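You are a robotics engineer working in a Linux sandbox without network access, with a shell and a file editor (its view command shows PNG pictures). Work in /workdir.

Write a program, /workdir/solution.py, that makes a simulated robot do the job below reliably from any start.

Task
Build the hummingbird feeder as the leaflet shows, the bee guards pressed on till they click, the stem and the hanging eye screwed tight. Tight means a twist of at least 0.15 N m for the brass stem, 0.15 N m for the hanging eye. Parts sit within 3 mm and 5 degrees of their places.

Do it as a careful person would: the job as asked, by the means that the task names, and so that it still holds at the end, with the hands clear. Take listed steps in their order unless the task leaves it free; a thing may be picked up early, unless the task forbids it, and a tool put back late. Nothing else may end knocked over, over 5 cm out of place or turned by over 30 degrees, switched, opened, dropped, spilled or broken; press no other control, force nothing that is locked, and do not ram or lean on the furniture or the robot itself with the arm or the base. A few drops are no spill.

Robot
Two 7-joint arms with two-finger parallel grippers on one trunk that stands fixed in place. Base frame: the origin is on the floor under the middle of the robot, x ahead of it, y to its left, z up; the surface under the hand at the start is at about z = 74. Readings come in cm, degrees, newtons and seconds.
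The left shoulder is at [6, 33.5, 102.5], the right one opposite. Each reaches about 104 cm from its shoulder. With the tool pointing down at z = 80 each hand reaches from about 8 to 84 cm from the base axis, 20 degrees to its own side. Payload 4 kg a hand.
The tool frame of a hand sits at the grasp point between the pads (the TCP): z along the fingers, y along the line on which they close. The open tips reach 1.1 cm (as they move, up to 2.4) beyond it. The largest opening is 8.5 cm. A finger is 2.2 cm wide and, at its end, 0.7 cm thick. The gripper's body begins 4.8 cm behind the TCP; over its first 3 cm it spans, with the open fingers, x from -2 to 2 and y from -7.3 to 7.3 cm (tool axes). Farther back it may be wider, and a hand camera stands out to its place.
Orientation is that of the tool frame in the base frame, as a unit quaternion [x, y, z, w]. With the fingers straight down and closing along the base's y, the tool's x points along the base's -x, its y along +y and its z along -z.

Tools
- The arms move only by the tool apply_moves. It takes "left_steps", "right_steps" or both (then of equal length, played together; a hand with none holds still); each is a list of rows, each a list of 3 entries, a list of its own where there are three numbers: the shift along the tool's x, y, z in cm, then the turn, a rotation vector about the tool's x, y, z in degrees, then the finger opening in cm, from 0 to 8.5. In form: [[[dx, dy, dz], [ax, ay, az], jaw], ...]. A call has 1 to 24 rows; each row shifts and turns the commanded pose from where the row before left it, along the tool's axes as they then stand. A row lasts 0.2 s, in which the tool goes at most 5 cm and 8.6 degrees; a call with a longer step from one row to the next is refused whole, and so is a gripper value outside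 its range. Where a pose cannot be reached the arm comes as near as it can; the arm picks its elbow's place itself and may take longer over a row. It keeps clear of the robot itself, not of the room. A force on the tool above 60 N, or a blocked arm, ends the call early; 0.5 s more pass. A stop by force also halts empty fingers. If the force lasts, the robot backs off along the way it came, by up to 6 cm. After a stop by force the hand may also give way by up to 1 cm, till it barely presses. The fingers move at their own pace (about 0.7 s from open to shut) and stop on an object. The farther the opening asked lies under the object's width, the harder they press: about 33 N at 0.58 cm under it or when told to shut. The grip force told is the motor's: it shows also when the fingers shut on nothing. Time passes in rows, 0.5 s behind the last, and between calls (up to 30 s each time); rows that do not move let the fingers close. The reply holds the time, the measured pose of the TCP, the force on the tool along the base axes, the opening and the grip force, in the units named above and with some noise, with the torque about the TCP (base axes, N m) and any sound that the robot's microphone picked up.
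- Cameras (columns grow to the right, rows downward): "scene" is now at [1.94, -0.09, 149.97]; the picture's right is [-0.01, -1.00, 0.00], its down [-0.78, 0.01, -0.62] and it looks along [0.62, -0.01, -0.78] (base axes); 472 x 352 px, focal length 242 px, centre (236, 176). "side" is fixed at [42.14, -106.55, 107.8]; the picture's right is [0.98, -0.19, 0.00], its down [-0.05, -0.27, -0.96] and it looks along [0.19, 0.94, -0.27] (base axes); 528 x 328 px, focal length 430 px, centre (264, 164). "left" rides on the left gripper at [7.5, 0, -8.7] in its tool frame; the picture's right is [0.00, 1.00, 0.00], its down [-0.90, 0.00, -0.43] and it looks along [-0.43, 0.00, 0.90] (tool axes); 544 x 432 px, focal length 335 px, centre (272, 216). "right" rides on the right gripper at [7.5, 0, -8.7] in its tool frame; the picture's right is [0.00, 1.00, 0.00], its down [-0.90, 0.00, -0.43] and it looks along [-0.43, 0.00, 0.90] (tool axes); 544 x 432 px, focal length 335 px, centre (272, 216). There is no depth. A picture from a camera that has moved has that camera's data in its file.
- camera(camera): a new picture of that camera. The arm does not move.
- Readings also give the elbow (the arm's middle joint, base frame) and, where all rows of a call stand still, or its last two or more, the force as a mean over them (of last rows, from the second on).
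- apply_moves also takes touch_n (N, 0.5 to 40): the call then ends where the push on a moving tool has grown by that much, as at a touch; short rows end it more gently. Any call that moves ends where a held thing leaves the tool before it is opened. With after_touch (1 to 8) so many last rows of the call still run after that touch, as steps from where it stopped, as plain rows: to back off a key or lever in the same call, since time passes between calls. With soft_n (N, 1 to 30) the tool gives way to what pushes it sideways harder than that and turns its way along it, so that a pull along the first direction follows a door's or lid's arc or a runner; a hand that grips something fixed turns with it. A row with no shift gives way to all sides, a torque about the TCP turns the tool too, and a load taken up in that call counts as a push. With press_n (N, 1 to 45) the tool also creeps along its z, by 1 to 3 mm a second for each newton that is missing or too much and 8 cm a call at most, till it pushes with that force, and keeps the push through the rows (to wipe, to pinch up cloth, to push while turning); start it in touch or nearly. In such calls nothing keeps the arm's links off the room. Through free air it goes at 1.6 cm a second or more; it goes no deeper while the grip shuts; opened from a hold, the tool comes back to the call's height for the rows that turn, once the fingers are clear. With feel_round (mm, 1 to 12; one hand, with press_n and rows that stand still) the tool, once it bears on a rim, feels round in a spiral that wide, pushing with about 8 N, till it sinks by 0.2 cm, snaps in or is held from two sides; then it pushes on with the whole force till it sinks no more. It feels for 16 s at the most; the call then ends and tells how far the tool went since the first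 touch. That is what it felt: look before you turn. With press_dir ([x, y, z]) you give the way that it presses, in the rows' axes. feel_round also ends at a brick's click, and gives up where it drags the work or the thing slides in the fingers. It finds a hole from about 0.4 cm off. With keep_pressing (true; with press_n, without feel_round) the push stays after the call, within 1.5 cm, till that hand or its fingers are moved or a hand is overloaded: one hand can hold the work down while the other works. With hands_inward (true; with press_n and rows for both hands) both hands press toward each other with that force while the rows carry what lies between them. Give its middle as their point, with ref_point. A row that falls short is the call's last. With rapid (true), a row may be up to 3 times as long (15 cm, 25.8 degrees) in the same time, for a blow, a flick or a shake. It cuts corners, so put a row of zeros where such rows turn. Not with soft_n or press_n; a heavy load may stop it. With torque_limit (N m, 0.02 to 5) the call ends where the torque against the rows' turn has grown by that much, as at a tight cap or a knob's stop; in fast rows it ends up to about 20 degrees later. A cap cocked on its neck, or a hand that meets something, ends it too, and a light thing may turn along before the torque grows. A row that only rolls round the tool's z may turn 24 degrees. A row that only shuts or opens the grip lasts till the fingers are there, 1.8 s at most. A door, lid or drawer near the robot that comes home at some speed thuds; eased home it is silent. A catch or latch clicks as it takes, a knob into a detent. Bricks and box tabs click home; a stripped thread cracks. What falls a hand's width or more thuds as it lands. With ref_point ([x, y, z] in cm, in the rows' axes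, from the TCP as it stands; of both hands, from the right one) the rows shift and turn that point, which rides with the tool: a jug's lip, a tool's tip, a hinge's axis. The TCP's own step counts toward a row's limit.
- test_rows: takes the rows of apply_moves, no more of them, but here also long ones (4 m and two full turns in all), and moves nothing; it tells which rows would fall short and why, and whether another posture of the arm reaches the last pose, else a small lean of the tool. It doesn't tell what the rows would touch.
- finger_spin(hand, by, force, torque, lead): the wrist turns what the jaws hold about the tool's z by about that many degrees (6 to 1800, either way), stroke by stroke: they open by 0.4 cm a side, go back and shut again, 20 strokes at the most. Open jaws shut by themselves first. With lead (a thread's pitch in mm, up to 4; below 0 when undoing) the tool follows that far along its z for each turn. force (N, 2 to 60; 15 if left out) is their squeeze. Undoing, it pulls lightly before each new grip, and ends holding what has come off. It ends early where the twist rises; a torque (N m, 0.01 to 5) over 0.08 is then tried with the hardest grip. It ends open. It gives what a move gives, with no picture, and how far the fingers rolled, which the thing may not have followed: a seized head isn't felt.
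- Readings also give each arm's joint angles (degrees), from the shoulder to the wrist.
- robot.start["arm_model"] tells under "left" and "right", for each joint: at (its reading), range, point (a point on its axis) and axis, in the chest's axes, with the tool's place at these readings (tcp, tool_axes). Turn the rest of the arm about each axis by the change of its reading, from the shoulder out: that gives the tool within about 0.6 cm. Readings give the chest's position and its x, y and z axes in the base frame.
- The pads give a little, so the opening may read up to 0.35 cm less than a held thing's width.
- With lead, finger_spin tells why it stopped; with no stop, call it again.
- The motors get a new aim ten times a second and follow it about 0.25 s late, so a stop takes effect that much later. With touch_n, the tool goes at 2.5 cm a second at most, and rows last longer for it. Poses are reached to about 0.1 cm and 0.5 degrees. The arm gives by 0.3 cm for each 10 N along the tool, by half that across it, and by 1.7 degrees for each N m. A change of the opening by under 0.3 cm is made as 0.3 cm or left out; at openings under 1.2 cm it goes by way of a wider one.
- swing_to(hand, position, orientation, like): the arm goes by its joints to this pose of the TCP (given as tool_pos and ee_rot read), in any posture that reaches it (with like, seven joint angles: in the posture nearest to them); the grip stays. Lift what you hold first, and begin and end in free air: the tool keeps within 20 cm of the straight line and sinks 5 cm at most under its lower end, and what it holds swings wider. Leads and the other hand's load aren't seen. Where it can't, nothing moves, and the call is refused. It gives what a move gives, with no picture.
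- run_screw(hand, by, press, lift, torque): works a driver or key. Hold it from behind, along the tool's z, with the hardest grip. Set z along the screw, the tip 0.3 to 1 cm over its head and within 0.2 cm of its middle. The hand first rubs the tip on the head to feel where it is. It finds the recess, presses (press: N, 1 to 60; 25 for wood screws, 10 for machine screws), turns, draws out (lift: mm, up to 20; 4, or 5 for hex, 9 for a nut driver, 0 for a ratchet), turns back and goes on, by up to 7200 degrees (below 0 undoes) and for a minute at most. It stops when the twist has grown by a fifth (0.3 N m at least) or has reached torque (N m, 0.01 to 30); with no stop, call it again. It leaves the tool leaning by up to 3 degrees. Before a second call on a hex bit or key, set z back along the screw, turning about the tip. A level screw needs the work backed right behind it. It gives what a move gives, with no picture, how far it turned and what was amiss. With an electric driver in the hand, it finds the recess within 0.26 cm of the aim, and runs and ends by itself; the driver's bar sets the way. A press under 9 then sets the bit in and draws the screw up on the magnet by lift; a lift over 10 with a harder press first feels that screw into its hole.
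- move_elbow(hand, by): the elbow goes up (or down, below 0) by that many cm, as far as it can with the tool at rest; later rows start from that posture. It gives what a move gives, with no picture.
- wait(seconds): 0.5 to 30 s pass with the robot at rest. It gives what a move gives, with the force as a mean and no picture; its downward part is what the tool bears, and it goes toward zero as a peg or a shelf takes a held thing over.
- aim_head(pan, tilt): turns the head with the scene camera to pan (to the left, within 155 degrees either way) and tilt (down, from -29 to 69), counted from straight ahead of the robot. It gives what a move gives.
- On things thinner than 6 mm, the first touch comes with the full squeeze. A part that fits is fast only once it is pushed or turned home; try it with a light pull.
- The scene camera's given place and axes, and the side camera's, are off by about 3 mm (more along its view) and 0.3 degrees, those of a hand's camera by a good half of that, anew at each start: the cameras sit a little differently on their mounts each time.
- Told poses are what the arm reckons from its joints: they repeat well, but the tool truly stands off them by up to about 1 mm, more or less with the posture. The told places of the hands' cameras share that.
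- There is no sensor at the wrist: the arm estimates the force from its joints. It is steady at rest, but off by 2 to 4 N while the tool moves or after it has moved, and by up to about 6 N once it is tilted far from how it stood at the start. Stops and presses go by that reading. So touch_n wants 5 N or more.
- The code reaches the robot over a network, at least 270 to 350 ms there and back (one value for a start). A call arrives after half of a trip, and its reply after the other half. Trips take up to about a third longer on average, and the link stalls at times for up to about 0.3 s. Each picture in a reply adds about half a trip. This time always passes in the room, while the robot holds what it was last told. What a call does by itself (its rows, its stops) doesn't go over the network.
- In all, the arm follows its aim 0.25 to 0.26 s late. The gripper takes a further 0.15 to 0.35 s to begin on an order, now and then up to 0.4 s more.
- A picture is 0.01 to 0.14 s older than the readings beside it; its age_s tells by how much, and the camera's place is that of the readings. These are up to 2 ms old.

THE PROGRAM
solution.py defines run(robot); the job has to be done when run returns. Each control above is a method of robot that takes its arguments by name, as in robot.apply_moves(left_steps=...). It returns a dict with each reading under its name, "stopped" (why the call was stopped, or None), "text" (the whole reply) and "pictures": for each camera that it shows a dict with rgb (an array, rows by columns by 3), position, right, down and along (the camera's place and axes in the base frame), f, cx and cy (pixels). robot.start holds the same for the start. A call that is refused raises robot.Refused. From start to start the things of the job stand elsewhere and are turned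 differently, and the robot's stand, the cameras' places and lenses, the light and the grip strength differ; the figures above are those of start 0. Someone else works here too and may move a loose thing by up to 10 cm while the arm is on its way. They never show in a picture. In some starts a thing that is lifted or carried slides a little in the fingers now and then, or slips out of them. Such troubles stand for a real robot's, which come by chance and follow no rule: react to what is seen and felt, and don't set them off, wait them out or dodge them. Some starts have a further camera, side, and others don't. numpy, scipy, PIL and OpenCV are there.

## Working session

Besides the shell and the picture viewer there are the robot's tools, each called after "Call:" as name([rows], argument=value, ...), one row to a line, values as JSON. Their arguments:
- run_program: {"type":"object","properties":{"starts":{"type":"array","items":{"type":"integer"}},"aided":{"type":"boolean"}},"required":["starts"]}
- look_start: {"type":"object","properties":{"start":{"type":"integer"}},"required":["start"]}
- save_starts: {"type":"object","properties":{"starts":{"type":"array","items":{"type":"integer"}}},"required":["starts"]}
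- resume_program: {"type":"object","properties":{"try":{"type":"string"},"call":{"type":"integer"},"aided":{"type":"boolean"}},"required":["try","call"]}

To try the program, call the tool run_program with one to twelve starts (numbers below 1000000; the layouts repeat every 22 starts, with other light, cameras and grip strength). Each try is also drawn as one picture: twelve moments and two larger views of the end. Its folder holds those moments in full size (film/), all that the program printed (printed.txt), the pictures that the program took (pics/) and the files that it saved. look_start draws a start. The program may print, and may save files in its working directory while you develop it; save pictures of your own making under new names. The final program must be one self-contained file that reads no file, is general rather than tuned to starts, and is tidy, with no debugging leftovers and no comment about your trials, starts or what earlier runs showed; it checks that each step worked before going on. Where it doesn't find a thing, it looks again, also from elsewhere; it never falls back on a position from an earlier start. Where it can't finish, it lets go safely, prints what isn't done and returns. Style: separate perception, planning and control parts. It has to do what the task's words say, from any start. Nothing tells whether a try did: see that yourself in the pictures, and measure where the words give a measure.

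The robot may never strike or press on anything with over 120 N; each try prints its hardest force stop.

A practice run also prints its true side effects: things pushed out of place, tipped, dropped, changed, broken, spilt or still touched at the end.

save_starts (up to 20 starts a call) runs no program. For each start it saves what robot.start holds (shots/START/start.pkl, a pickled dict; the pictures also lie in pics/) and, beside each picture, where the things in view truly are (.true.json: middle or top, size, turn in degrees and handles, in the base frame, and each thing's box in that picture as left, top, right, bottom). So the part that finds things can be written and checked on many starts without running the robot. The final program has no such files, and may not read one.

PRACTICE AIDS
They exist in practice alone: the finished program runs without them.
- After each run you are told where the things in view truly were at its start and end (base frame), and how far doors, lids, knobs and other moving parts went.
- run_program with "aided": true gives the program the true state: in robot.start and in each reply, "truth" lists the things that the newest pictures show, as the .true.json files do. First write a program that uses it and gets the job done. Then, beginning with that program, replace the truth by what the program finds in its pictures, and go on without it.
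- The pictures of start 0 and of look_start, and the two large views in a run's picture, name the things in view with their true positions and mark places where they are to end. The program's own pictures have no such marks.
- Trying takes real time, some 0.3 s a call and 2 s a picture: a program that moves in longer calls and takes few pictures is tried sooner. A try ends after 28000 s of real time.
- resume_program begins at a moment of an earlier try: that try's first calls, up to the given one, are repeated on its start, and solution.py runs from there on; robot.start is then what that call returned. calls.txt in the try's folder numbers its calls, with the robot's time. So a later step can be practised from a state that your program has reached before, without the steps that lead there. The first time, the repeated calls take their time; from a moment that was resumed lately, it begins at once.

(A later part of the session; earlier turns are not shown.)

Call:
run_program(starts=[57,58,59,60,61,62,63,64,65,66,67,68], aided=true)

```text
start 57: the program ran to its end; ended at 623 s after 262 calls; force stops 0; side effects: none; picture: runs/034_start57/film.png
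truly, at the start (base frame, cm): nectar dish middle [61.3, -7.8, 77.2], turned -15.0 degrees; perch ring middle [60.2, 14.9, 74.8], turned -92.0 degrees; feeder cover middle [65.4, -27.6, 75.4], turned -88.0 degrees; flower middle [37.4, -37.4, 74.6], turned 143.0 degrees; flower middle [73.2, -50.8, 74.6], turned 137.0 degrees; flower middle [73.5, -44.3, 74.6], turned -109.0 degrees; flower middle [49.6, -27.4, 74.6], turned -119.0 degrees; flower middle [81.8, -35.2, 74.6], turned 138.0 degrees; ant moat middle [64.2, 34.7, 75.4], turned -124.0 degrees; bee guard middle [78.4, -46.2, 74.8], turned -4.0 degrees; bee guard middle [48.7, -19.3, 74.8], turned 136.0 degrees; bee guard middle [62.7, -58.2, 74.8], turned -92.0 degrees; bee guard middle [62.2, -41.2, 74.8], turned -121.0 degrees; bee guard middle [89.5, -35.1, 74.8], turned 72.0 degrees; brass stem middle [79.4, 19.7, 75.0], turned 108.0 degrees; hanging eye middle [42.5, 27.7, 74.8], turned 119.0 degrees
truly, at the end (base frame, cm): nectar dish middle [52.7, -0.9, 77.2], turned 5.0 degrees; perch ring middle [52.9, -0.9, 76.3], turned -40.0 degrees; feeder cover middle [56.1, -20.8, 76.2], turned -67.0 degrees; flower middle [37.4, -37.4, 74.6], turned 143.0 degrees; flower middle [73.2, -50.8, 74.6], turned 137.0 degrees; flower middle [73.5, -44.3, 74.6], turned -109.0 degrees; flower middle [49.6, -27.4, 74.6], turned -119.0 degrees; flower middle [81.8, -35.2, 74.6], turned 138.0 degrees; ant moat middle [64.2, 34.7, 75.4], turned -124.0 degrees; bee guard middle [78.4, -46.2, 74.8], turned -4.0 degrees; bee guard middle [48.5, -19.2, 74.8], turned 136.0 degrees; bee guard middle [62.7, -58.2, 74.8], turned -92.0 degrees; bee guard middle [62.2, -41.2, 74.8], turned -121.0 degrees; bee guard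 middle [89.5, -35.1, 74.8], turned 72.0 degrees; brass stem middle [79.4, 19.7, 75.0], turned 108.0 degrees; hanging eye middle [42.5, 27.7, 74.8], turned 119.0 degrees
51 Trouble: TEST drop of the ring.
80 Trouble: TEST drop of the cover.
92 Trouble: the fingers met something over the cover.
111 Trouble: the fingers met something over the cover.
130 Trouble: the fingers met something over the cover.
151 Trouble: the fingers met something over the cover.
175 Trouble: the fingers met something over the cover.
199 Trouble: the fingers met something over the cover.
213 Trouble: the cover can't be got at.
241 Trouble: the cover isn't where it was.
260 Trouble: the cover isn't where it was.
260 Not done: cover put on, brass stem screwed tight, flower put on, flower put on, flower put on, flower put on, flower put on, bee guard pressed on, bee guard pressed on, bee guard pressed on, bee guard pressed on, bee guard pressed on, ant moat put on, hanging eye screwed tight.
262 calls, 623 s robot, 536 s real

start 58: the program ran to its end; ended at 1905 s after 753 calls; force stops 0; side effects: none; picture: runs/034_start58/film.png
truly, at the start (base frame, cm): nectar dish middle [69.9, 8.8, 77.2], turned 25.0 degrees; perch ring middle [49.0, 36.3, 74.8], turned -125.0 degrees; feeder cover middle [69.6, -12.5, 75.4], turned 95.0 degrees; flower middle [53.7, 11.5, 74.6], turned 132.0 degrees; flower middle [57.9, -29.8, 74.6], turned 88.0 degrees; flower middle [70.0, -35.4, 74.6], turned -150.0 degrees; flower middle [48.7, -8.7, 74.6], turned 77.0 degrees; flower middle [71.1, -28.6, 74.6], turned 139.0 degrees; ant moat middle [74.2, 31.4, 75.4], turned -75.0 degrees; bee guard middle [78.2, -39.1, 74.8], turned -169.0 degrees; bee guard middle [65.2,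 -28.9, 74.8], turned -54.0 degrees; bee guard middle [89.4, -23.3, 74.8], turned 123.0 degrees; bee guard middle [53.0, -5.9, 74.8], turned -96.0 degrees; bee guard middle [83.1, -24.7, 74.8], turned -116.0 degrees; brass stem middle [51.2, 59.7, 75.0], turned -154.0 degrees; hanging eye middle [64.8, 61.7, 74.8], turned 173.0 degrees
truly, at the end (base frame, cm): nectar dish middle [48.8, 9.3, 77.2], turned 35.0 degrees; perch ring middle [48.8, 9.2, 76.3], turned 21.0 degrees; feeder cover middle [48.8, 9.2, 78.3], turned 129.0 degrees; flower middle [47.5, 4.3, 78.4], turned 2.0 degrees; flower middle [53.0, 6.5, 78.4], turned 127.0 degrees; flower middle [52.7, 12.4, 78.4], turned 49.0 degrees; flower middle [43.7, 8.9, 78.4], turned -28.0 degrees; flower middle [46.9, 13.9, 78.4], turned 31.0 degrees; ant moat middle [48.8, 9.2, 86.4], turned 76.0 degrees; bee guard middle [52.7, 12.4, 79.8], turned 103.0 degrees; bee guard middle [47.0, 14.0, 79.8], turned -176.0 degrees; bee guard middle [47.4, 4.3, 79.8], turned 73.0 degrees; bee guard middle [53.0, 6.4, 79.8], turned 116.0 degrees; bee guard middle [43.7, 9.0, 79.8], turned 163.0 degrees; brass stem middle [48.8, 9.3, 84.1], turned -52.0 degrees; hanging eye middle [48.8, 9.3, 90.4], turned 69.0 degrees
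64 Trouble: TEST drop of the cover.
107 Trouble: the feeder isn't where it was.
212 Trouble: no way to grip the stem's nut.
259 The brass stem took a twist of 0.40 N m.
265 The brass stem took a twist of -0.11 N m.
294 Trouble: TEST drop of the flower.
322 Trouble: TEST drop of the flower.
358 Trouble: the flower can't be got at.
369 Trouble: the flower can't be got at.
404 Trouble: TEST drop of the flower.
497 Trouble: TEST drop of the guard.
563 Trouble: no way to take the bee guard.
621 Trouble: the hanging eye slipped out of the fingers.
644 Trouble: the hanging eye slipped out of the fingers.
736 The hanging eye took a twist of 0.27 N m.
744 The hanging eye took a twist of 0.51 N m.
747 The feeder is built.
753 calls, 1905 s robot, 2038 s real

start 59: the program ran to its end; ended at 916 s after 376 calls; force stops 0; side effects: none; picture: runs/034_start59/film.png
truly, at the start (base frame, cm): nectar dish middle [55.4, -0.3, 77.2], turned -180.0 degrees; perch ring middle [59.2, 24.7, 74.8], turned 121.0 degrees; feeder cover middle [63.1, -20.6, 75.4], turned -81.0 degrees; flower middle [57.0, -48.9, 74.6], turned -96.0 degrees; flower middle [56.7, -36.7, 74.6], turned 53.0 degrees; flower middle [69.8, 1.4, 74.6], turned 171.0 degrees; flower middle [80.0, -47.2, 74.6], turned 135.0 degrees; flower middle [77.2, -27.6, 74.6], turned -62.0 degrees; ant moat middle [53.1, 49.1, 75.4], turned -115.0 degrees; bee guard middle [37.5, -18.0, 74.8], turned -164.0 degrees; bee guard middle [62.2, -50.2, 74.8], turned -148.0 degrees; bee guard middle [73.1, -33.6, 74.8], turned -131.0 degrees; bee guard middle [73.0, -40.4, 74.8], turned -25.0 degrees; bee guard middle [51.3, -19.2, 74.8], turned -179.0 degrees; brass stem middle [32.9, 28.0, 75.0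], turned 122.0 degrees; hanging eye middle [77.2, 46.6, 74.8], turned -34.0 degrees
truly, at the end (base frame, cm): nectar dish middle [49.9, 13.5, 77.2], turned 6.0 degrees; perch ring middle [49.9, 13.5, 76.3], turned -172.0 degrees; feeder cover middle [49.9, 13.4, 78.3], turned 117.0 degrees; flower middle [57.0, -48.9, 74.6], turned -96.0 degrees; flower middle [56.7, -36.7, 74.6], turned 53.0 degrees; flower middle [53.5, 9.8, 78.4], turned 130.0 degrees; flower middle [80.0, -47.2, 74.6], turned 135.0 degrees; flower middle [74.8, -29.8, 74.6], turned -32.0 degrees; ant moat middle [53.1, 49.1, 75.4], turned -115.0 degrees; bee guard middle [37.5, -18.0, 74.8], turned -164.0 degrees; bee guard middle [62.2, -50.2, 74.8], turned -148.0 degrees; bee guard middle [73.1, -33.6, 74.8], turned -131.0 degrees; bee guard middle [73.0, -40.4, 74.8], turned -25.0 degrees; bee guard middle [51.3, -19.2, 74.8], turned -179.0 degrees; brass stem middle [49.9, 13.5, 84.1], turned -1.0 degrees; hanging eye middle [77.2, 46.6, 74.8], turned -34.0 degrees
49 Trouble: the perch ring has slid in the fingers.
65 Trouble: the perch ring isn't where it was.
81 Trouble: the fingers missed the perch ring.
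100 Trouble: the fingers missed the perch ring.
200 Trouble: no fit grip on the cover.
260 Trouble: TEST drop of the stem.
336 The brass stem took a twist of 0.08 N m.
342 The brass stem took a twist of 0.26 N m.
371 Trouble: no free way for the right arm.
372 Trouble: the flower slipped out of the fingers.
374 Trouble: no free way for the right arm.
374 Trouble: no free way for the right arm.
374 Trouble: no free way for the right arm.
374 Trouble: no free way for the right arm.
374 Trouble: no free way for the right arm.
374 Trouble: no free way for the right arm.
374 Trouble: no free way for the right arm.
374 Trouble: no free way for the right arm.
374 Not done: flower put on, flower put on, flower put on, flower put on, bee guard pressed on, bee guard pressed on, bee guard pressed on, bee guard pressed on, bee guard pressed on, ant moat put on, hanging eye screwed tight.
376 calls, 916 s robot, 827 s real

start 60: the program ran to its end; ended at 1586 s after 595 calls; force stops 0; side effects: none; picture: runs/034_start60/film.png
truly, at the start (base frame, cm): nectar dish middle [62.9, 11.0, 77.2], turned 177.0 degrees; perch ring middle [66.8, 50.9, 74.8], turned 9.0 degrees; feeder cover middle [68.6, -8.6, 75.4], turned -101.0 degrees; flower middle [46.7, 13.5, 74.6], turned -78.0 degrees; flower middle [42.6, -10.0, 74.6], turned 116.0 degrees; flower middle [59.1, -32.3, 74.6], turned -73.0 degrees; flower middle [66.0, -30.8, 74.6], turned 110.0 degrees; flower middle [75.6, -27.0, 74.6], turned 0.0 degrees; ant moat middle [36.7, 49.2, 75.4], turned 166.0 degrees; bee guard middle [75.3, -36.9, 74.8], turned 131.0 degrees; bee guard middle [64.8, -35.4, 74.8], turned 131.0 degrees; bee guard middle [67.6, -20.4, 74.8], turned -72.0 degrees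; bee guard middle [88.4, -17.5, 74.8], turned 60.0 degrees; bee guard middle [54.5, -32.1, 74.8], turned -53.0 degrees; brass stem middle [47.2, 27.1, 75.0], turned -101.0 degrees; hanging eye middle [48.9, 38.7, 74.8], turned 26.0 degrees
truly, at the end (base frame, cm): nectar dish middle [52.4, -2.0, 77.2], turned -29.0 degrees; perch ring middle [52.5, -2.1, 76.3], turned 127.0 degrees; feeder cover middle [52.5, -2.0, 78.3], turned 107.0 degrees; flower middle [52.5, 3.1, 78.4], turned -78.0 degrees; flower middle [49.4, -6.0, 78.4], turned 118.0 degrees; flower middle [55.4, -6.1, 78.4], turned -62.0 degrees; flower middle [57.3, -0.5, 78.4], turned -178.0 degrees; flower middle [52.0, -4.7, 78.4], turned 137.0 degrees; ant moat middle [36.7, 49.2, 75.4], turned 166.0 degrees; bee guard middle [75.3, -36.9, 74.8], turned 131.0 degrees; bee guard middle [64.8, -35.4, 74.8], turned 131.0 degrees; bee guard middle [67.6, -20.4, 74.8], turned -72.0 degrees; bee guard middle [88.4, -17.5, 74.8], turned 60.0 degrees; bee guard middle [54.5, -32.1, 74.8], turned -53.0 degrees; brass stem middle [52.4, -2.0, 84.1], turned 7.0 degrees; hanging eye middle [48.9, 38.7, 74.8], turned 26.0 degrees
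35 Trouble: the fingers missed the flower.
76 Trouble: TEST drop of the cover.
89 Trouble: the cover slipped out of the fingers.
193 The brass stem took a twist of 0.02 N m.
199 The brass stem took a twist of -0.01 N m.
205 The brass stem took a twist of -0.03 N m.
211 The brass stem took a twist of 0.03 N m.
217 The brass stem took a twist of 0.00 N m.
223 The brass stem took a twist of 0.01 N m.
224 Trouble: the brass stem isn't tight.
263 The brass stem took a twist of 0.28 N m.
269 The brass stem took a twist of 0.03 N m.
298 Trouble: TEST drop of the flower.
318 Trouble: the fingers missed the flower.
406 Trouble: TEST drop of the flower.
421 Trouble: the flower can't be got at.
444 Trouble: the flower can't be got at.
465 Trouble: the flower can't be got at.
486 Trouble: the flower can't be got at.
507 Trouble: the flower can't be got at.
535 Trouble: the fingers missed the flower.
550 Trouble: the flower can't be got at.
571 Trouble: the flower can't be got at.
592 Trouble: the flower can't be got at.
592 Not done: flower put on, bee guard pressed on, bee guard pressed on, bee guard pressed on, bee guard pressed on, bee guard pressed on, ant moat put on, hanging eye screwed tight.
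595 calls, 1586 s robot, 1485 s real

start 61: the program ran to its end; ended at 1503 s after 572 calls; force stops 0; side effects: none; picture: runs/034_start61/film.png
truly, at the start (base frame, cm): nectar dish middle [69.2, 3.4, 77.2], turned -91.0 degrees; perch ring middle [60.7, 31.0, 74.8], turned 105.0 degrees; feeder cover middle [74.0, -18.0, 75.4], turned -90.0 degrees; flower middle [60.6, -8.7, 74.6], turned -38.0 degrees; flower middle [78.7, 15.4, 74.6], turned 160.0 degrees; flower middle [56.2, 8.3, 74.6], turned -75.0 degrees; flower middle [70.7, -35.3, 74.6], turned 1.0 degrees; flower middle [95.2, -27.7, 74.6], turned -20.0 degrees; ant moat middle [81.5, 33.5, 75.4], turned 48.0 degrees; bee guard middle [66.1, -7.4, 74.8], turned -44.0 degrees; bee guard middle [72.7, -43.7, 74.8], turned -138.0 degrees; bee guard middle [48.5, -14.6, 74.8], turned 153.0 degrees; bee guard middle [53.9, -26.1, 74.8], turned 23.0 degrees; bee guard middle [60.4, -26.4, 74.8], turned -77.0 degrees; brass stem middle [71.3, 52.0, 75.0], turned -170.0 degrees; hanging eye middle [59.6, 51.4, 74.8], turned -44.0 degrees
truly, at the end (base frame, cm): nectar dish middle [51.7, -5.8, 77.2], turned -96.0 degrees; perch ring middle [51.6, -5.7, 76.3], turned -167.0 degrees; feeder cover middle [51.6, -5.8, 78.3], turned -15.0 degrees; flower middle [46.5, -6.0, 78.4], turned 167.0 degrees; flower middle [55.9, -8.5, 78.4], turned 2.0 degrees; flower middle [50.3, -10.7, 78.4], turned 79.0 degrees; flower middle [49.8, -1.0, 78.4], turned -167.0 degrees; flower middle [55.6, -2.6, 78.4], turned -160.0 degrees; ant moat middle [51.7, -5.7, 86.4], turned 178.0 degrees; bee guard middle [46.5, -6.0, 79.8], turned 114.0 degrees; bee guard middle [50.3, -10.7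, 79.8], turned 110.0 degrees; bee guard middle [55.9, -8.6, 79.8], turned -154.0 degrees; bee guard middle [49.8, -1.0, 79.8], turned -122.0 degrees; bee guard middle [55.6, -2.6, 79.8], turned 144.0 degrees; brass stem middle [51.7, -5.8, 84.1], turned -128.0 degrees; hanging eye middle [51.7, -5.8, 90.4], turned -24.0 degrees
152 The brass stem took a twist of 0.32 N m.
158 The brass stem took a twist of -0.04 N m.
241 Trouble: TEST drop of the flower.
341 Trouble: no way to take the bee guard.
353 Trouble: TEST drop of the guard.
368 Trouble: the bee guard can't be got at.
389 Trouble: the bee guard can't be got at.
492 Trouble: TEST drop of the eye.
557 The hanging eye took a twist of 0.02 N m.
563 The hanging eye took a twist of 0.33 N m.
566 The feeder is built.
572 calls, 1503 s robot, 1801 s real

start 62: the program ran to its end; ended at 969 s after 408 calls; force stops 0; side effects: none; picture: runs/034_start62/film.png
truly, at the start (base frame, cm): nectar dish middle [66.3, 10.9, 77.2], turned -113.0 degrees; perch ring middle [51.4, 36.3, 74.8], turned -85.0 degrees; feeder cover middle [69.0, -11.0, 75.4], turned -85.0 degrees; flower middle [45.2, 2.6, 74.6], turned 47.0 degrees; flower middle [83.9, -23.3, 74.6], turned -109.0 degrees; flower middle [44.6, -21.1, 74.6], turned 14.0 degrees; flower middle [56.2, -46.4, 74.6], turned 157.0 degrees; flower middle [46.6, -5.9, 74.6], turned 11.0 degrees; ant moat middle [75.3, 27.7, 75.4], turned -68.0 degrees; bee guard middle [65.5, -33.5, 74.8], turned 91.0 degrees; bee guard middle [54.2, -15.5, 74.8], turned 66.0 degrees; bee guard middle [44.7, -11.1, 74.8], turned -97.0 degrees; bee guard middle [66.2, -24.5, 74.8], turned 30.0 degrees; bee guard middle [47.3, -32.5, 74.8], turned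 -132.0 degrees; brass stem middle [80.0, 54.3, 75.0], turned 4.0 degrees; hanging eye middle [88.1, 35.3, 74.8], turned -34.0 degrees
truly, at the end (base frame, cm): nectar dish middle [52.7, 7.6, 77.2], turned 32.0 degrees; perch ring middle [52.7, 7.6, 76.3], turned -166.0 degrees; feeder cover middle [52.6, 7.5, 78.3], turned 105.0 degrees; flower middle [47.9, 9.3, 78.4], turned 50.0 degrees; flower middle [57.6, 8.9, 78.4], turned 41.0 degrees; flower middle [55.4, 3.3, 78.4], turned 68.0 degrees; flower middle [52.8, 12.6, 78.4], turned -173.0 degrees; flower middle [49.5, 3.6, 78.4], turned 10.0 degrees; ant moat middle [52.7, 7.6, 86.4], turned -99.0 degrees; bee guard middle [52.8, 12.6, 79.8], turned -173.0 degrees; bee guard middle [55.4, 3.3, 79.8], turned 92.0 degrees; bee guard middle [49.4, 3.5, 79.8], turned -128.0 degrees; bee guard middle [57.5, 8.9, 79.8], turned 21.0 degrees; bee guard middle [47.8, 9.3, 79.8], turned -117.0 degrees; brass stem middle [52.7, 7.6, 84.1], turned 14.0 degrees; hanging eye middle [88.1, 35.3, 74.8], turned -34.0 degrees
164 The brass stem took a twist of 0.14 N m.
170 The brass stem took a twist of -0.03 N m.
176 The brass stem took a twist of 0.14 N m.
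182 The brass stem took a twist of 0.38 N m.
378 Trouble: no free way for the left arm.
385 Trouble: no free way for the left arm.
402 Trouble: no free way for the left arm.
404 Trouble: no free way for the left arm.
406 Trouble: no free way for the left arm.
406 Trouble: no free way for the left arm.
406 Trouble: no free way for the left arm.
406 Trouble: no free way for the left arm.
406 Trouble: no free way for the left arm.
406 Trouble: no free way for the left arm.
406 Not done: hanging eye screwed tight.
408 calls, 969 s robot, 990 s real

start 63: the program ran to its end; ended at 1591 s after 634 calls; force stops 0; side effects: none; picture: runs/034_start63/film.png
truly, at the start (base frame, cm): nectar dish middle [72.3, 13.1, 77.2], turned 74.0 degrees; perch ring middle [57.2, 43.1, 74.8], turned -179.0 degrees; feeder cover middle [46.0, -14.8, 75.4], turned -112.0 degrees; flower middle [76.9, -22.3, 74.6], turned -38.0 degrees; flower middle [55.9, 14.9, 74.6], turned 3.0 degrees; flower middle [71.2, -33.0, 74.6], turned -43.0 degrees; flower middle [57.3, 5.3, 74.6], turned -87.0 degrees; flower middle [61.9, -33.7, 74.6], turned -173.0 degrees; ant moat middle [88.0, 51.3, 75.4], turned -55.0 degrees; bee guard middle [71.4, -23.9, 74.8], turned 118.0 degrees; bee guard middle [64.3, -14.8, 74.8], turned 24.0 degrees; bee guard middle [43.7, 11.2, 74.8], turned -106.0 degrees; bee guard middle [56.0, -1.4, 74.8], turned 122.0 degrees; bee guard middle [74.1, -14.7, 74.8], turned -40.0 degrees; brass stem middle [59.3, 62.7, 75.0], turned -35.0 degrees; hanging eye middle [56.6, 26.4, 74.8], turned -161.0 degrees
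truly, at the end (base frame, cm): nectar dish middle [41.8, 6.8, 77.2], turned -109.0 degrees; perch ring middle [41.8, 6.8, 76.3], turned 68.0 degrees; feeder cover middle [41.9, 6.9, 78.3], turned 114.0 degrees; flower middle [41.4, 11.9, 78.4], turned -114.0 degrees; flower middle [39.4, 2.4, 78.4], turned -12.0 degrees; flower middle [45.3, 3.1, 78.4], turned -109.0 degrees; flower middle [36.9, 7.9, 78.4], turned 83.0 degrees; flower middle [46.5, 9.0, 78.4], turned 28.0 degrees; ant moat middle [41.8, 6.8, 86.4], turned 56.0 degrees; bee guard middle [46.6, 8.9, 79.8], turned 7.0 degrees; bee guard middle [45.3, 3.1, 79.8], turned 97.0 degrees; bee guard middle [39.4, 2.4, 79.8], turned -95.0 degrees; bee guard middle [41.4, 11.9, 79.8], turned -94.0 degrees; brass stem middle [41.8, 6.8, 84.1], turned 5.0 degrees; hanging eye middle [41.8, 6.9, 90.4], turned -43.0 degrees
112 Trouble: TEST drop of the stem.
174 The brass stem took a twist of 0.23 N m.
180 The brass stem took a twist of 0.23 N m.
206 Trouble: TEST drop of the flower.
262 Trouble: TEST drop of the flower.
326 Trouble: TEST drop of the guard.
387 Trouble: TEST drop of the guard.
449 Trouble: the fingers missed the bee guard.
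509 Trouble: TEST drop of the moat.
620 The hanging eye took a twist of 0.28 N m.
625 The hanging eye took a twist of 0.57 N m.
628 The feeder is built.
634 calls, 1591 s robot, 1802 s real

start 64: the program ran to its end; ended at 1518 s after 617 calls; force stops 0; side effects: none; picture: runs/034_start64/film.png
truly, at the start (base frame, cm): nectar dish middle [46.0, -6.0, 77.2], turned 174.0 degrees; perch ring middle [51.1, 15.2, 74.8], turned 179.0 degrees; feeder cover middle [73.6, -22.0, 75.4], turned -84.0 degrees; flower middle [58.7, -29.4, 74.6], turned 46.0 degrees; flower middle [78.9, -49.1, 74.6], turned -99.0 degrees; flower middle [56.1, -44.8, 74.6], turned 50.0 degrees; flower middle [52.3, -34.1, 74.6], turned 108.0 degrees; flower middle [41.6, -27.3, 74.6], turned -145.0 degrees; ant moat middle [73.6, 1.8, 75.4], turned -111.0 degrees; bee guard middle [61.6, -41.7, 74.8], turned -161.0 degrees; bee guard middle [43.2, -49.6, 74.8], turned 20.0 degrees; bee guard middle [70.4, -39.1, 74.8], turned -98.0 degrees; bee guard middle [60.0, -5.3, 74.8], turned 11.0 degrees; bee guard middle [48.4, -56.7, 74.8], turned -152.0 degrees; brass stem middle [66.3, 31.7, 75.0], turned 8.0 degrees; hanging eye middle [57.9, 39.7, 74.8], turned -53.0 degrees
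truly, at the end (base frame, cm): nectar dish middle [45.7, -5.4, 77.2], turned 32.0 degrees; perch ring middle [45.6, -5.5, 76.3], turned 29.0 degrees; feeder cover middle [45.6, -5.4, 78.3], turned 175.0 degrees; flower middle [40.9, -3.5, 78.4], turned -63.0 degrees; flower middle [48.3, -9.8, 78.4], turned 72.0 degrees; flower middle [42.3, -9.3, 78.4], turned -58.0 degrees; flower middle [50.5, -4.3, 78.4], turned -11.0 degrees; flower middle [46.0, -0.4, 78.4], turned 82.0 degrees; ant moat middle [45.6, -5.5, 86.4], turned 48.0 degrees; bee guard middle [46.1, -0.4, 79.8], turned 52.0 degrees; bee guard middle [50.6, -4.3, 79.8], turned -95.0 degrees; bee guard middle [42.3, -9.3, 79.8], turned 137.0 degrees; bee guard middle [40.9, -3.4, 79.8], turned 168.0 degrees; bee guard middle [48.2, -9.8, 79.8], turned 113.0 degrees; brass stem middle [45.7, -5.4, 84.1], turned -17.0 degrees; hanging eye middle [45.7, -5.4, 90.4], turned -64.0 degrees
93 Trouble: TEST drop of the stem.
127 Trouble: the brass stem slipped out of the fingers.
211 The brass stem took a twist of 0.01 N m.
217 The brass stem took a twist of 0.07 N m.
223 The brass stem took a twist of 0.30 N m.
250 Trouble: TEST drop of the flower.
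323 Trouble: TEST drop of the guard.
377 Trouble: TEST drop of the guard.
468 Trouble: TEST drop of the guard.
602 The hanging eye took a twist of -0.04 N m.
608 The hanging eye took a twist of 0.33 N m.
611 The feeder is built.
617 calls, 1518 s robot, 1747 s real

start 65: the program ran to its end; ended at 1545 s after 598 calls; force stops 0; side effects: none; picture: runs/034_start65/film.png
truly, at the start (base frame, cm): nectar dish middle [63.0, 0.0, 77.2], turned -90.0 degrees; perch ring middle [41.6, 20.2, 74.8], turned 176.0 degrees; feeder cover middle [70.5, -20.6, 75.4], turned -141.0 degrees; flower middle [53.5, -22.5, 74.6], turned -35.0 degrees; flower middle [62.3, -35.1, 74.6], turned 5.0 degrees; flower middle [80.1, -4.2, 74.6], turned 81.0 degrees; flower middle [69.7, -41.0, 74.6], turned 108.0 degrees; flower middle [77.1, -45.1, 74.6], turned 66.0 degrees; ant moat middle [92.9, 35.3, 75.4], turned -134.0 degrees; bee guard middle [45.8, -16.7, 74.8], turned -107.0 degrees; bee guard middle [49.8, -34.2, 74.8], turned 175.0 degrees; bee guard middle [41.1, -16.4, 74.8], turned -76.0 degrees; bee guard middle [45.3, -34.8, 74.8], turned 35.0 degrees; bee guard middle [45.5, -20.3, 74.8], turned -125.0 degrees; brass stem middle [72.1, 46.9, 75.0], turned 83.0 degrees; hanging eye middle [54.0, 41.9, 74.8], turned -3.0 degrees
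truly, at the end (base frame, cm): nectar dish middle [50.6, -2.9, 77.2], turned 103.0 degrees; perch ring middle [50.5, -2.8, 76.3], turned 150.0 degrees; feeder cover middle [50.5, -3.0, 78.3], turned 117.0 degrees; flower middle [54.1, -6.5, 78.4], turned -3.0 degrees; flower middle [49.6, 2.1, 78.4], turned 51.0 degrees; flower middle [55.0, -0.6, 78.4], turned -168.0 degrees; flower middle [48.2, -7.5, 78.4], turned -70.0 degrees; flower middle [45.4, -2.2, 78.4], turned 103.0 degrees; ant moat middle [50.6, -2.9, 86.4], turned 163.0 degrees; bee guard middle [54.1, -6.6, 79.8], turned -62.0 degrees; bee guard middle [55.0, -0.6, 79.8], turned -144.0 degrees; bee guard middle [48.2, -7.5, 79.8], turned -17.0 degrees; bee guard middle [45.4, -2.2, 79.8], turned 81.0 degrees; bee guard middle [49.7, 2.1, 79.8], turned -7.0 degrees; brass stem middle [50.6, -2.9, 84.1], turned 106.0 degrees; hanging eye middle [50.6, -2.9, 90.4], turned 63.0 degrees
34 Trouble: the fingers missed the nectar dish.
46 Trouble: the nectar dish slipped out of the fingers.
173 The brass stem took a twist of 0.03 N m.
179 The brass stem took a twist of 0.22 N m.
205 Trouble: TEST drop of the flower.
235 Trouble: TEST drop of the flower.
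261 Trouble: the flower doesn't go on.
411 Trouble: TEST drop of the guard.
582 The hanging eye took a twist of 0.28 N m.
588 The hanging eye took a twist of 0.41 N m.
591 The feeder is built.
598 calls, 1545 s robot, 1919 s real

start 66: the program ran to its end; ended at 1621 s after 622 calls; force stops 0; side effects: none; picture: runs/034_start66/film.png
truly, at the start (base frame, cm): nectar dish middle [68.1, -3.5, 77.2], turned 57.0 degrees; perch ring middle [65.4, 23.5, 74.8], turned -76.0 degrees; feeder cover middle [63.2, -29.7, 75.4], turned -166.0 degrees; flower middle [47.5, 9.9, 74.6], turned 104.0 degrees; flower middle [86.9, -34.9, 74.6], turned 130.0 degrees; flower middle [63.2, -57.0, 74.6], turned 154.0 degrees; flower middle [44.2, -8.5, 74.6], turned 125.0 degrees; flower middle [48.7, -30.1, 74.6], turned -152.0 degrees; ant moat middle [34.6, 16.3, 75.4], turned 140.0 degrees; bee guard middle [73.7, -46.7, 74.8], turned 88.0 degrees; bee guard middle [46.8, -52.6, 74.8], turned 72.0 degrees; bee guard middle [68.8, -46.7, 74.8], turned 77.0 degrees; bee guard middle [65.1, -42.8, 74.8], turned -21.0 degrees; bee guard middle [46.0, -42.7, 74.8], turned 141.0 degrees; brass stem middle [42.9, 18.3, 75.0], turned -52.0 degrees; hanging eye middle [43.8, 37.4, 74.8], turned -132.0 degrees
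truly, at the end (base frame, cm): nectar dish middle [53.6, 1.4, 77.2], turned -74.0 degrees; perch ring middle [53.5, 1.5, 76.3], turned -137.0 degrees; feeder cover middle [53.6, 1.3, 78.3], turned 66.0 degrees; flower middle [58.2, -0.8, 78.4], turned -37.0 degrees; flower middle [48.6, 0.2, 78.4], turned 91.0 degrees; flower middle [56.9, 5.1, 78.4], turned -49.0 degrees; flower middle [53.1, -3.8, 78.4], turned -53.0 degrees; flower middle [51.0, 5.7, 78.4], turned 51.0 degrees; ant moat middle [53.6, 1.3, 86.4], turned -19.0 degrees; bee guard middle [58.2, -0.8, 79.8], turned -8.0 degrees; bee guard middle [53.0, -3.8, 79.8], turned 32.0 degrees; bee guard middle [48.6, 0.3, 79.8], turned 98.0 degrees; bee guard middle [51.0, 5.7, 79.8], turned -134.0 degrees; bee guard middle [57.0, 5.1, 79.8], turned -4.0 degrees; brass stem middle [53.6, 1.4, 84.1], turned 155.0 degrees; hanging eye middle [53.6, 1.4, 90.4], turned -38.0 degrees
50 Trouble: TEST drop of the ring.
105 Trouble: TEST drop of the stem.
200 The brass stem took a twist of 0.24 N m.
206 The brass stem took a twist of 0.01 N m.
219 Trouble: TEST drop of the flower.
283 Trouble: the flower can't be got at.
295 Trouble: the flower can't be got at.
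380 Trouble: TEST drop of the guard.
462 Trouble: TEST drop of the moat.
526 Trouble: TEST drop of the eye.
542 Trouble: no way to take the hanging eye.
614 The hanging eye took a twist of 0.57 N m.
617 The feeder is built.
622 calls, 1621 s robot, 1750 s real

start 67: the program ran to its end; ended at 1395 s after 529 calls; force stops 0; side effects: none; picture: runs/034_start67/film.png
truly, at the start (base frame, cm): nectar dish middle [63.4, 6.7, 77.2], turned -77.0 degrees; perch ring middle [70.0, 30.0, 74.8], turned -97.0 degrees; feeder cover middle [69.0, -18.0, 75.4], turned -90.0 degrees; flower middle [57.3, -23.4, 74.6], turned 139.0 degrees; flower middle [39.6, 3.3, 74.6], turned 135.0 degrees; flower middle [49.3, -42.2, 74.6], turned -46.0 degrees; flower middle [39.9, -18.0, 74.6], turned -134.0 degrees; flower middle [69.9, -6.3, 74.6], turned -13.0 degrees; ant moat middle [50.5, 47.0, 75.4], turned 167.0 degrees; bee guard middle [80.2, -31.1, 74.8], turned 164.0 degrees; bee guard middle [50.1, -19.3, 74.8], turned 135.0 degrees; bee guard middle [77.3, -1.7, 74.8], turned -175.0 degrees; bee guard middle [68.4, -32.9, 74.8], turned 34.0 degrees; bee guard middle [55.6, -33.8, 74.8], turned -96.0 degrees; brass stem middle [47.4, 22.9, 75.0], turned -9.0 degrees; hanging eye middle [75.8, 50.3, 74.8], turned 155.0 degrees
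truly, at the end (base frame, cm): nectar dish middle [50.7, -2.7, 77.2], turned -54.0 degrees; perch ring middle [50.7, -2.7, 76.3], turned -13.0 degrees; feeder cover middle [50.7, -2.6, 78.3], turned -22.0 degrees; flower middle [48.8, -7.4, 78.4], turned 168.0 degrees; flower middle [49.4, 2.3, 78.4], turned 19.0 degrees; flower middle [54.6, -5.8, 78.4], turned -141.0 degrees; flower middle [54.9, 0.2, 78.4], turned 33.0 degrees; flower middle [45.6, -2.3, 78.4], turned -148.0 degrees; ant moat middle [50.7, -2.6, 86.4], turned -37.0 degrees; bee guard middle [54.6, -5.9, 79.8], turned 85.0 degrees; bee guard middle [49.4, 2.3, 79.8], turned -2.0 degrees; bee guard middle [48.8, -7.3, 79.8], turned -54.0 degrees; bee guard middle [55.0, 0.1, 79.8], turned -74.0 degrees; bee guard middle [45.6, -2.3, 79.8], turned 105.0 degrees; brass stem middle [50.7, -2.7, 84.1], turned -92.0 degrees; hanging eye middle [50.7, -2.7, 90.4], turned -48.0 degrees
49 Trouble: TEST drop of the ring.
74 Trouble: the fingers met something over the cover.
166 The brass stem took a twist of 0.44 N m.
172 The brass stem took a twist of 0.31 N m.
185 Trouble: TEST drop of the flower.
246 Trouble: TEST drop of the flower.
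275 Trouble: TEST drop of the flower.
521 The hanging eye took a twist of 0.43 N m.
524 The feeder is built.
529 calls, 1394 s robot, 1739 s real

start 68: the program ran to its end; ended at 1270 s after 474 calls; force stops 0; side effects: none; picture: runs/034_start68/film.png
truly, at the start (base frame, cm): nectar dish middle [62.1, -1.2, 77.2], turned -87.0 degrees; perch ring middle [65.0, 25.0, 74.8], turned -90.0 degrees; feeder cover middle [61.1, -24.1, 75.4], turned -166.0 degrees; flower middle [47.6, 0.8, 74.6], turned 64.0 degrees; flower middle [60.5, -41.4, 74.6], turned 158.0 degrees; flower middle [44.4, -32.0, 74.6], turned -174.0 degrees; flower middle [45.4, -22.0, 74.6], turned -61.0 degrees; flower middle [41.8, -7.0, 74.6], turned -79.0 degrees; ant moat middle [46.3, 19.4, 75.4], turned 127.0 degrees; bee guard middle [37.8, -25.8, 74.8], turned 114.0 degrees; bee guard middle [82.6, -39.7, 74.8], turned 16.0 degrees; bee guard middle [82.6, -30.3, 74.8], turned -149.0 degrees; bee guard middle [42.3, -38.8, 74.8], turned 130.0 degrees; bee guard middle [80.1, -9.6, 74.8], turned -102.0 degrees; brass stem middle [55.1, 10.7, 75.0], turned -124.0 degrees; hanging eye middle [60.9, 41.0, 74.8], turned 64.0 degrees
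truly, at the end (base frame, cm): nectar dish middle [51.6, -1.1, 77.2], turned -48.0 degrees; perch ring middle [51.8, -1.2, 76.3], turned -70.0 degrees; feeder cover middle [51.6, -1.2, 78.3], turned -108.0 degrees; flower middle [51.7, 3.9, 78.4], turned 94.0 degrees; flower middle [54.6, -5.3, 78.4], turned -127.0 degrees; flower middle [48.7, -5.2, 78.4], turned 150.0 degrees; flower middle [54.1, -2.4, 78.4], turned -55.0 degrees; flower middle [46.8, 0.4, 78.4], turned -95.0 degrees; ant moat middle [46.3, 19.4, 75.4], turned 127.0 degrees; bee guard middle [37.8, -25.8, 74.8], turned 114.0 degrees; bee guard middle [82.6, -39.7, 74.8], turned 16.0 degrees; bee guard middle [82.6, -30.3, 74.8], turned -149.0 degrees; bee guard middle [42.3, -38.8, 74.8], turned 130.0 degrees; bee guard middle [80.1, -9.6, 74.8], turned -102.0 degrees; brass stem middle [51.6, -1.1, 84.1], turned -25.0 degrees; hanging eye middle [60.9, 41.0, 74.8], turned 64.0 degrees
48 Trouble: the nectar dish slipped out of the fingers.
117 Trouble: the brass stem has slid in the fingers.
190 The brass stem took a twist of 0.16 N m.
196 The brass stem took a twist of 0.19 N m.
202 The brass stem took a twist of 0.10 N m.
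208 The brass stem took a twist of 0.06 N m.
214 The brass stem took a twist of 0.29 N m.
240 Trouble: TEST drop of the flower.
292 Trouble: the flower can't be got at.
304 Trouble: the flower can't be got at.
329 Trouble: the fingers missed the flower.
352 Trouble: TEST drop of the flower.
371 Trouble: the fingers missed the flower.
392 Trouble: the fingers missed the flower.
412 Trouble: the fingers missed the flower.
427 Trouble: the flower can't be got at.
449 Trouble: the flower can't be got at.
470 Trouble: the flower can't be got at.
470 Not done: flower put on, bee guard pressed on, bee guard pressed on, bee guard pressed on, bee guard pressed on, bee guard pressed on, ant moat put on, hanging eye screwed tight.
474 calls, 1269 s robot, 1261 s real
```

```bash
cd /workdir && wc -l src/*.py && cat mk.sh && cat src/a_base.py
```

```text
   191 src/a_base.py
   807 src/b_perception.py
   529 src/c_planning.py
   716 src/d_control.py
    72 src/e_dev.py
    26 src/f_drop.py
    34 src/g_tumble.py
  2375 total
#!/bin/bash
cd /workdir
cat src/a_base.py src/b_perception.py src/c_planning.py src/d_control.py > feeder.py
case "$1" in
 final) cp feeder.py solution.py;;
 drop) cat feeder.py src/e_dev.py src/f_drop.py > solution.py;;
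 tumble) cat feeder.py src/e_dev.py src/g_tumble.py > solution.py;;
 *) cat feeder.py src/e_dev.py > solution.py;;
esac
python3 -c "import ast;ast.parse(open('solution.py').read())"
"""Builds the hummingbird feeder of the leaflet with two arms and their hand cameras.

The file has four parts: models of the parts and the gripper, perception, planning and
control.  Lengths are in cm, angles in degrees, and poses are 4 x 4 matrices in the base frame.
"""
import copy
import itertools
import re
from contextlib import suppress
from dataclasses import dataclass, replace

import cv2
import numpy as np
from scipy import ndimage
from scipy.optimize import least_squares
from scipy.spatial import cKDTree
from scipy.spatial.transform import Rotation

# ======================================================================================
# Models
# ======================================================================================

TABLE = 74.0
X, Y, Z = np.eye(3)


def unit(v):
    return v / np.linalg.norm(v)


def wrap(angle, period=360):
    return (angle + period / 2) % period - period / 2


def heading(angle):
    return np.array([np.cos(np.radians(angle)), np.sin(np.radians(angle)), 0])


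def azimuth(v):
    return np.degrees(np.arctan2(v[1], v[0]))


def gap(a, b):
    """Distance as seen from above."""
    return np.linalg.norm(np.asarray(a)[..., :2] - np.asarray(b)[..., :2], axis=-1)


def shift(v):
    pose = np.eye(4)
    pose[:3, 3] = v
    return pose


def turn(axis, angle, pivot=(0, 0, 0)):
    pose = np.eye(4)
    pose[:3, :3] = cv2.Rodrigues(np.radians(angle) * np.asarray(axis, float))[0]
    pose[:3, 3] = pivot - pose[:3, :3] @ pivot
    return pose


def rotation_vector(pose):
    return Rotation.from_matrix(pose[:3, :3]).as_rotvec(degrees=True)


def inverse(pose):
    return np.linalg.inv(pose)


def carry(pose, points):
    return np.asarray(points) @ pose[:3, :3].T + pose[:3, 3]


def place_of(pose):
    return pose[:3, 3]


def tilt_of(pose):
    return np.degrees(np.arccos(np.clip(pose[2, 2], -1, 1)))


def upright(place, height, spin=0):
    return shift([place[0], place[1], height]) @ turn(Z, spin)


def at_height(pose, height):
    return shift(Z * (height - pose[2, 3])) @ pose


# A shape is a list of convex pieces, each given by its corner points.  A part's frame has its
# origin in the middle of its foot and z along its axis.

def circle(radius, z, centre=(0, 0, 0), count=None):
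    angles = np.linspace(0, 2 * np.pi, count or int(12 + 7 * radius), endpoint=False)
    return np.c_[radius * np.cos(angles), radius * np.sin(angles), np.full(len(angles), z)] + centre


def lathe(*profile, centre=(0, 0, 0)):
    """A convex solid of revolution through these (radius, height) pairs."""
    return np.vstack([circle(radius, z, centre) for radius, z in profile])


def drum(radius, bottom, top, centre=(0, 0, 0)):
    return lathe((radius, bottom), (radius, top), centre=centre)


def hoop(radius, section, count):
    """A ring about z with this cross-section, given as (outward, upward) pairs."""
    cuts = [np.array([(radius + out) * heading(angle) + up * Z for out, up in section])
            for angle in np.linspace(0, 360, count + 1)]
    return [np.vstack(pair) for pair in zip(cuts, cuts[1:])]


def round_section(radius, z):
    return circle(radius, 0, (0, z, 0), 12)[:, :2]


def box(x, y, z):
    return np.array(list(itertools.product(x, y, z)), float)


def cloud(shape, pitch=0.6):
    """Points spread through a shape, its corners first."""
    points = list(shape)
    for piece in shape:
        ends = piece[::max(1, len(piece) // 40)]
        for share in np.linspace(0, 0.5, int(np.ptp(piece, axis=0).max() / pitch / 2) + 2)[1:]:
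            points.append((ends[:, None] * share + ends * (1 - share)).reshape(-1, 3))
    points = np.vstack(points)
    return points[np.unique(np.round(points / pitch), axis=0, return_index=True)[1]]


def fivefold(piece):
    return [carry(turn(Z, 72 * k), piece) for k in range(5)]


BIG, ON_PORT = ("dish", "ring", "cover"), ("flower", "guard")
PORT_RADIUS, PORT_TOP, PLATE_TOP, BOSS_TOP = 5.1, 2.9, 0.85, 2.5
PERCH_RADIUS, PERCH_HEIGHT = 10.1, 1.28
DISH_BODY = [lathe((6.0, 0), (8.1, 1.3), (8.1, 1.5)), drum(7.38, 1.5, 3.27)]
ROD = [drum(0.25, 3.3, 6.4)]
PERCH = hoop(PERCH_RADIUS, round_section(0.31, PERCH_HEIGHT), 60)
THREAD = [drum(0.25, 5.8, 9.4)]
SHAPES = {
    "dish": DISH_BODY + ROD,
    "ring": PERCH + hoop(7.73, [(-0.2, 0), (0.2, 0), (0.2, 1.27), (-0.2, 1.27)], 48)
    + fivefold(np.vstack([box([7.9], [-0.2, 0.2], [0.9, 1.3]), box([10.0], [-0.2, 0.2], [1.1, 1.5])])),
    "cover": [lathe((7.85, 0), (7.93, 0.4), (7.93, PLATE_TOP)), drum(1.3, PLATE_TOP, BOSS_TOP)]
    + fivefold(drum(0.42, PLATE_TOP, PORT_TOP, (PORT_RADIUS, 0, 0))),
    "stem": [drum(1.3, 0, 1.4), drum(0.4, 1.4, 5.4), drum(0.9, 5.4, 5.8)] + THREAD,
    "flower": fivefold(np.vstack([circle(1.25, 0), lathe((0.78, 0.3), (0.86, 1.2), centre=(0.8, 0, 0))])),
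    "guard": [lathe((0.81, 0), (0.81, 1.23), (0.47, 1.57))],
    "moat": [lathe((2.28, 0), (2.44, 2.55)), drum(0.7, 2.5, 2.8)],
    "eye": [lathe((1.1, 0), (1.1, 1.3), (0.8, 1.7))]
    + [carry(shift(3.35 * Z) @ turn(Y, 90), piece) for piece in hoop(1.63, round_section(0.22, 0), 24)],
}
HEIGHT = {kind: np.vstack(shape)[:, 2].max() for kind, shape in SHAPES.items()}
CLOUD = {kind: cloud(shape, 0.8 if kind in BIG else 0.35) for kind, shape in SHAPES.items()}
RADIUS = {kind: max(gap(points, Z).max(), HEIGHT[kind] / 2) for kind, points in CLOUD.items()}

# Heights of a part's foot above the table: where it meets what it goes on, and where it ends.
ENTRY = {"ring": 3.3, "cover": 6.4, "stem": 6.4, "flower": 5.8, "guard": 5.8, "moat": 14.75, "eye": 14.75}
SEAT = {"ring": 1.5, "cover": 2.9, "stem": 5.37, "flower": 3.77, "guard": 5.0, "moat": 11.05, "eye": 13.8}
THREAD_TRAVEL = {"stem": 0.5, "eye": 0.42}
SHORT_OF_SEAT = {"guard": 0.2, **THREAD_TRAVEL}

OPEN, SHUT = 8.5, 0.0
CAMERA = np.array([7.5, 0, -8.7])


def finger_end(width):
    """How far the fingertips reach beyond the TCP at this opening."""
    return np.sqrt(5.75 ** 2 - (width / 2 - 0.55) ** 2) - 3.3


def finger_boxes(width):
    """Pads, their backs and the links of both fingers, as (x, y, z) ranges in the tool frame."""
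    side, end = width / 2, finger_end(width)
    one = [((-1.1, 1.1), (side, side + 0.75), (end - 3.75, end)),
           ((-0.75, 0.75), (side + 0.75, side + 1.4), (end - 3.75, end - 0.65)),
           ((-2.0, 2.0), (side + 0.3, side + 2.0), (-5.5, end - 3.8)),
           ((-1.4, 1.4), (side + 0.3, side + 3.9), (-6.0, end - 3.9)),
           ((-2.0, 2.0), (0, max(5.2, side + 3.1)), (-8.0, -4.8))]
    return [(x, sorted(sign * np.array(y)), z) for x, y, z in one for sign in (1, -1)]


def gripper_boxes(width):
    """The fingers, then the body, the block on its back, the camera and the camera's mount."""
    return finger_boxes(width) + [
        ((-3.0, 3.0), (-4.2, 4.2), (-10.0, -8.0)), ((-4.2, 4.2), (-4.2, 4.2), (-31.0, -10.0)),
        ((-5.4, -2.7), (-1.3, 1.3), (-12.0, -8.4)), ((6.7, 9.7), (-1.5, 1.5), (-11.5, -8.3)),
        ((2.0, 8.2), (-2.5, 2.5), (-17.5, -11.0))]
```

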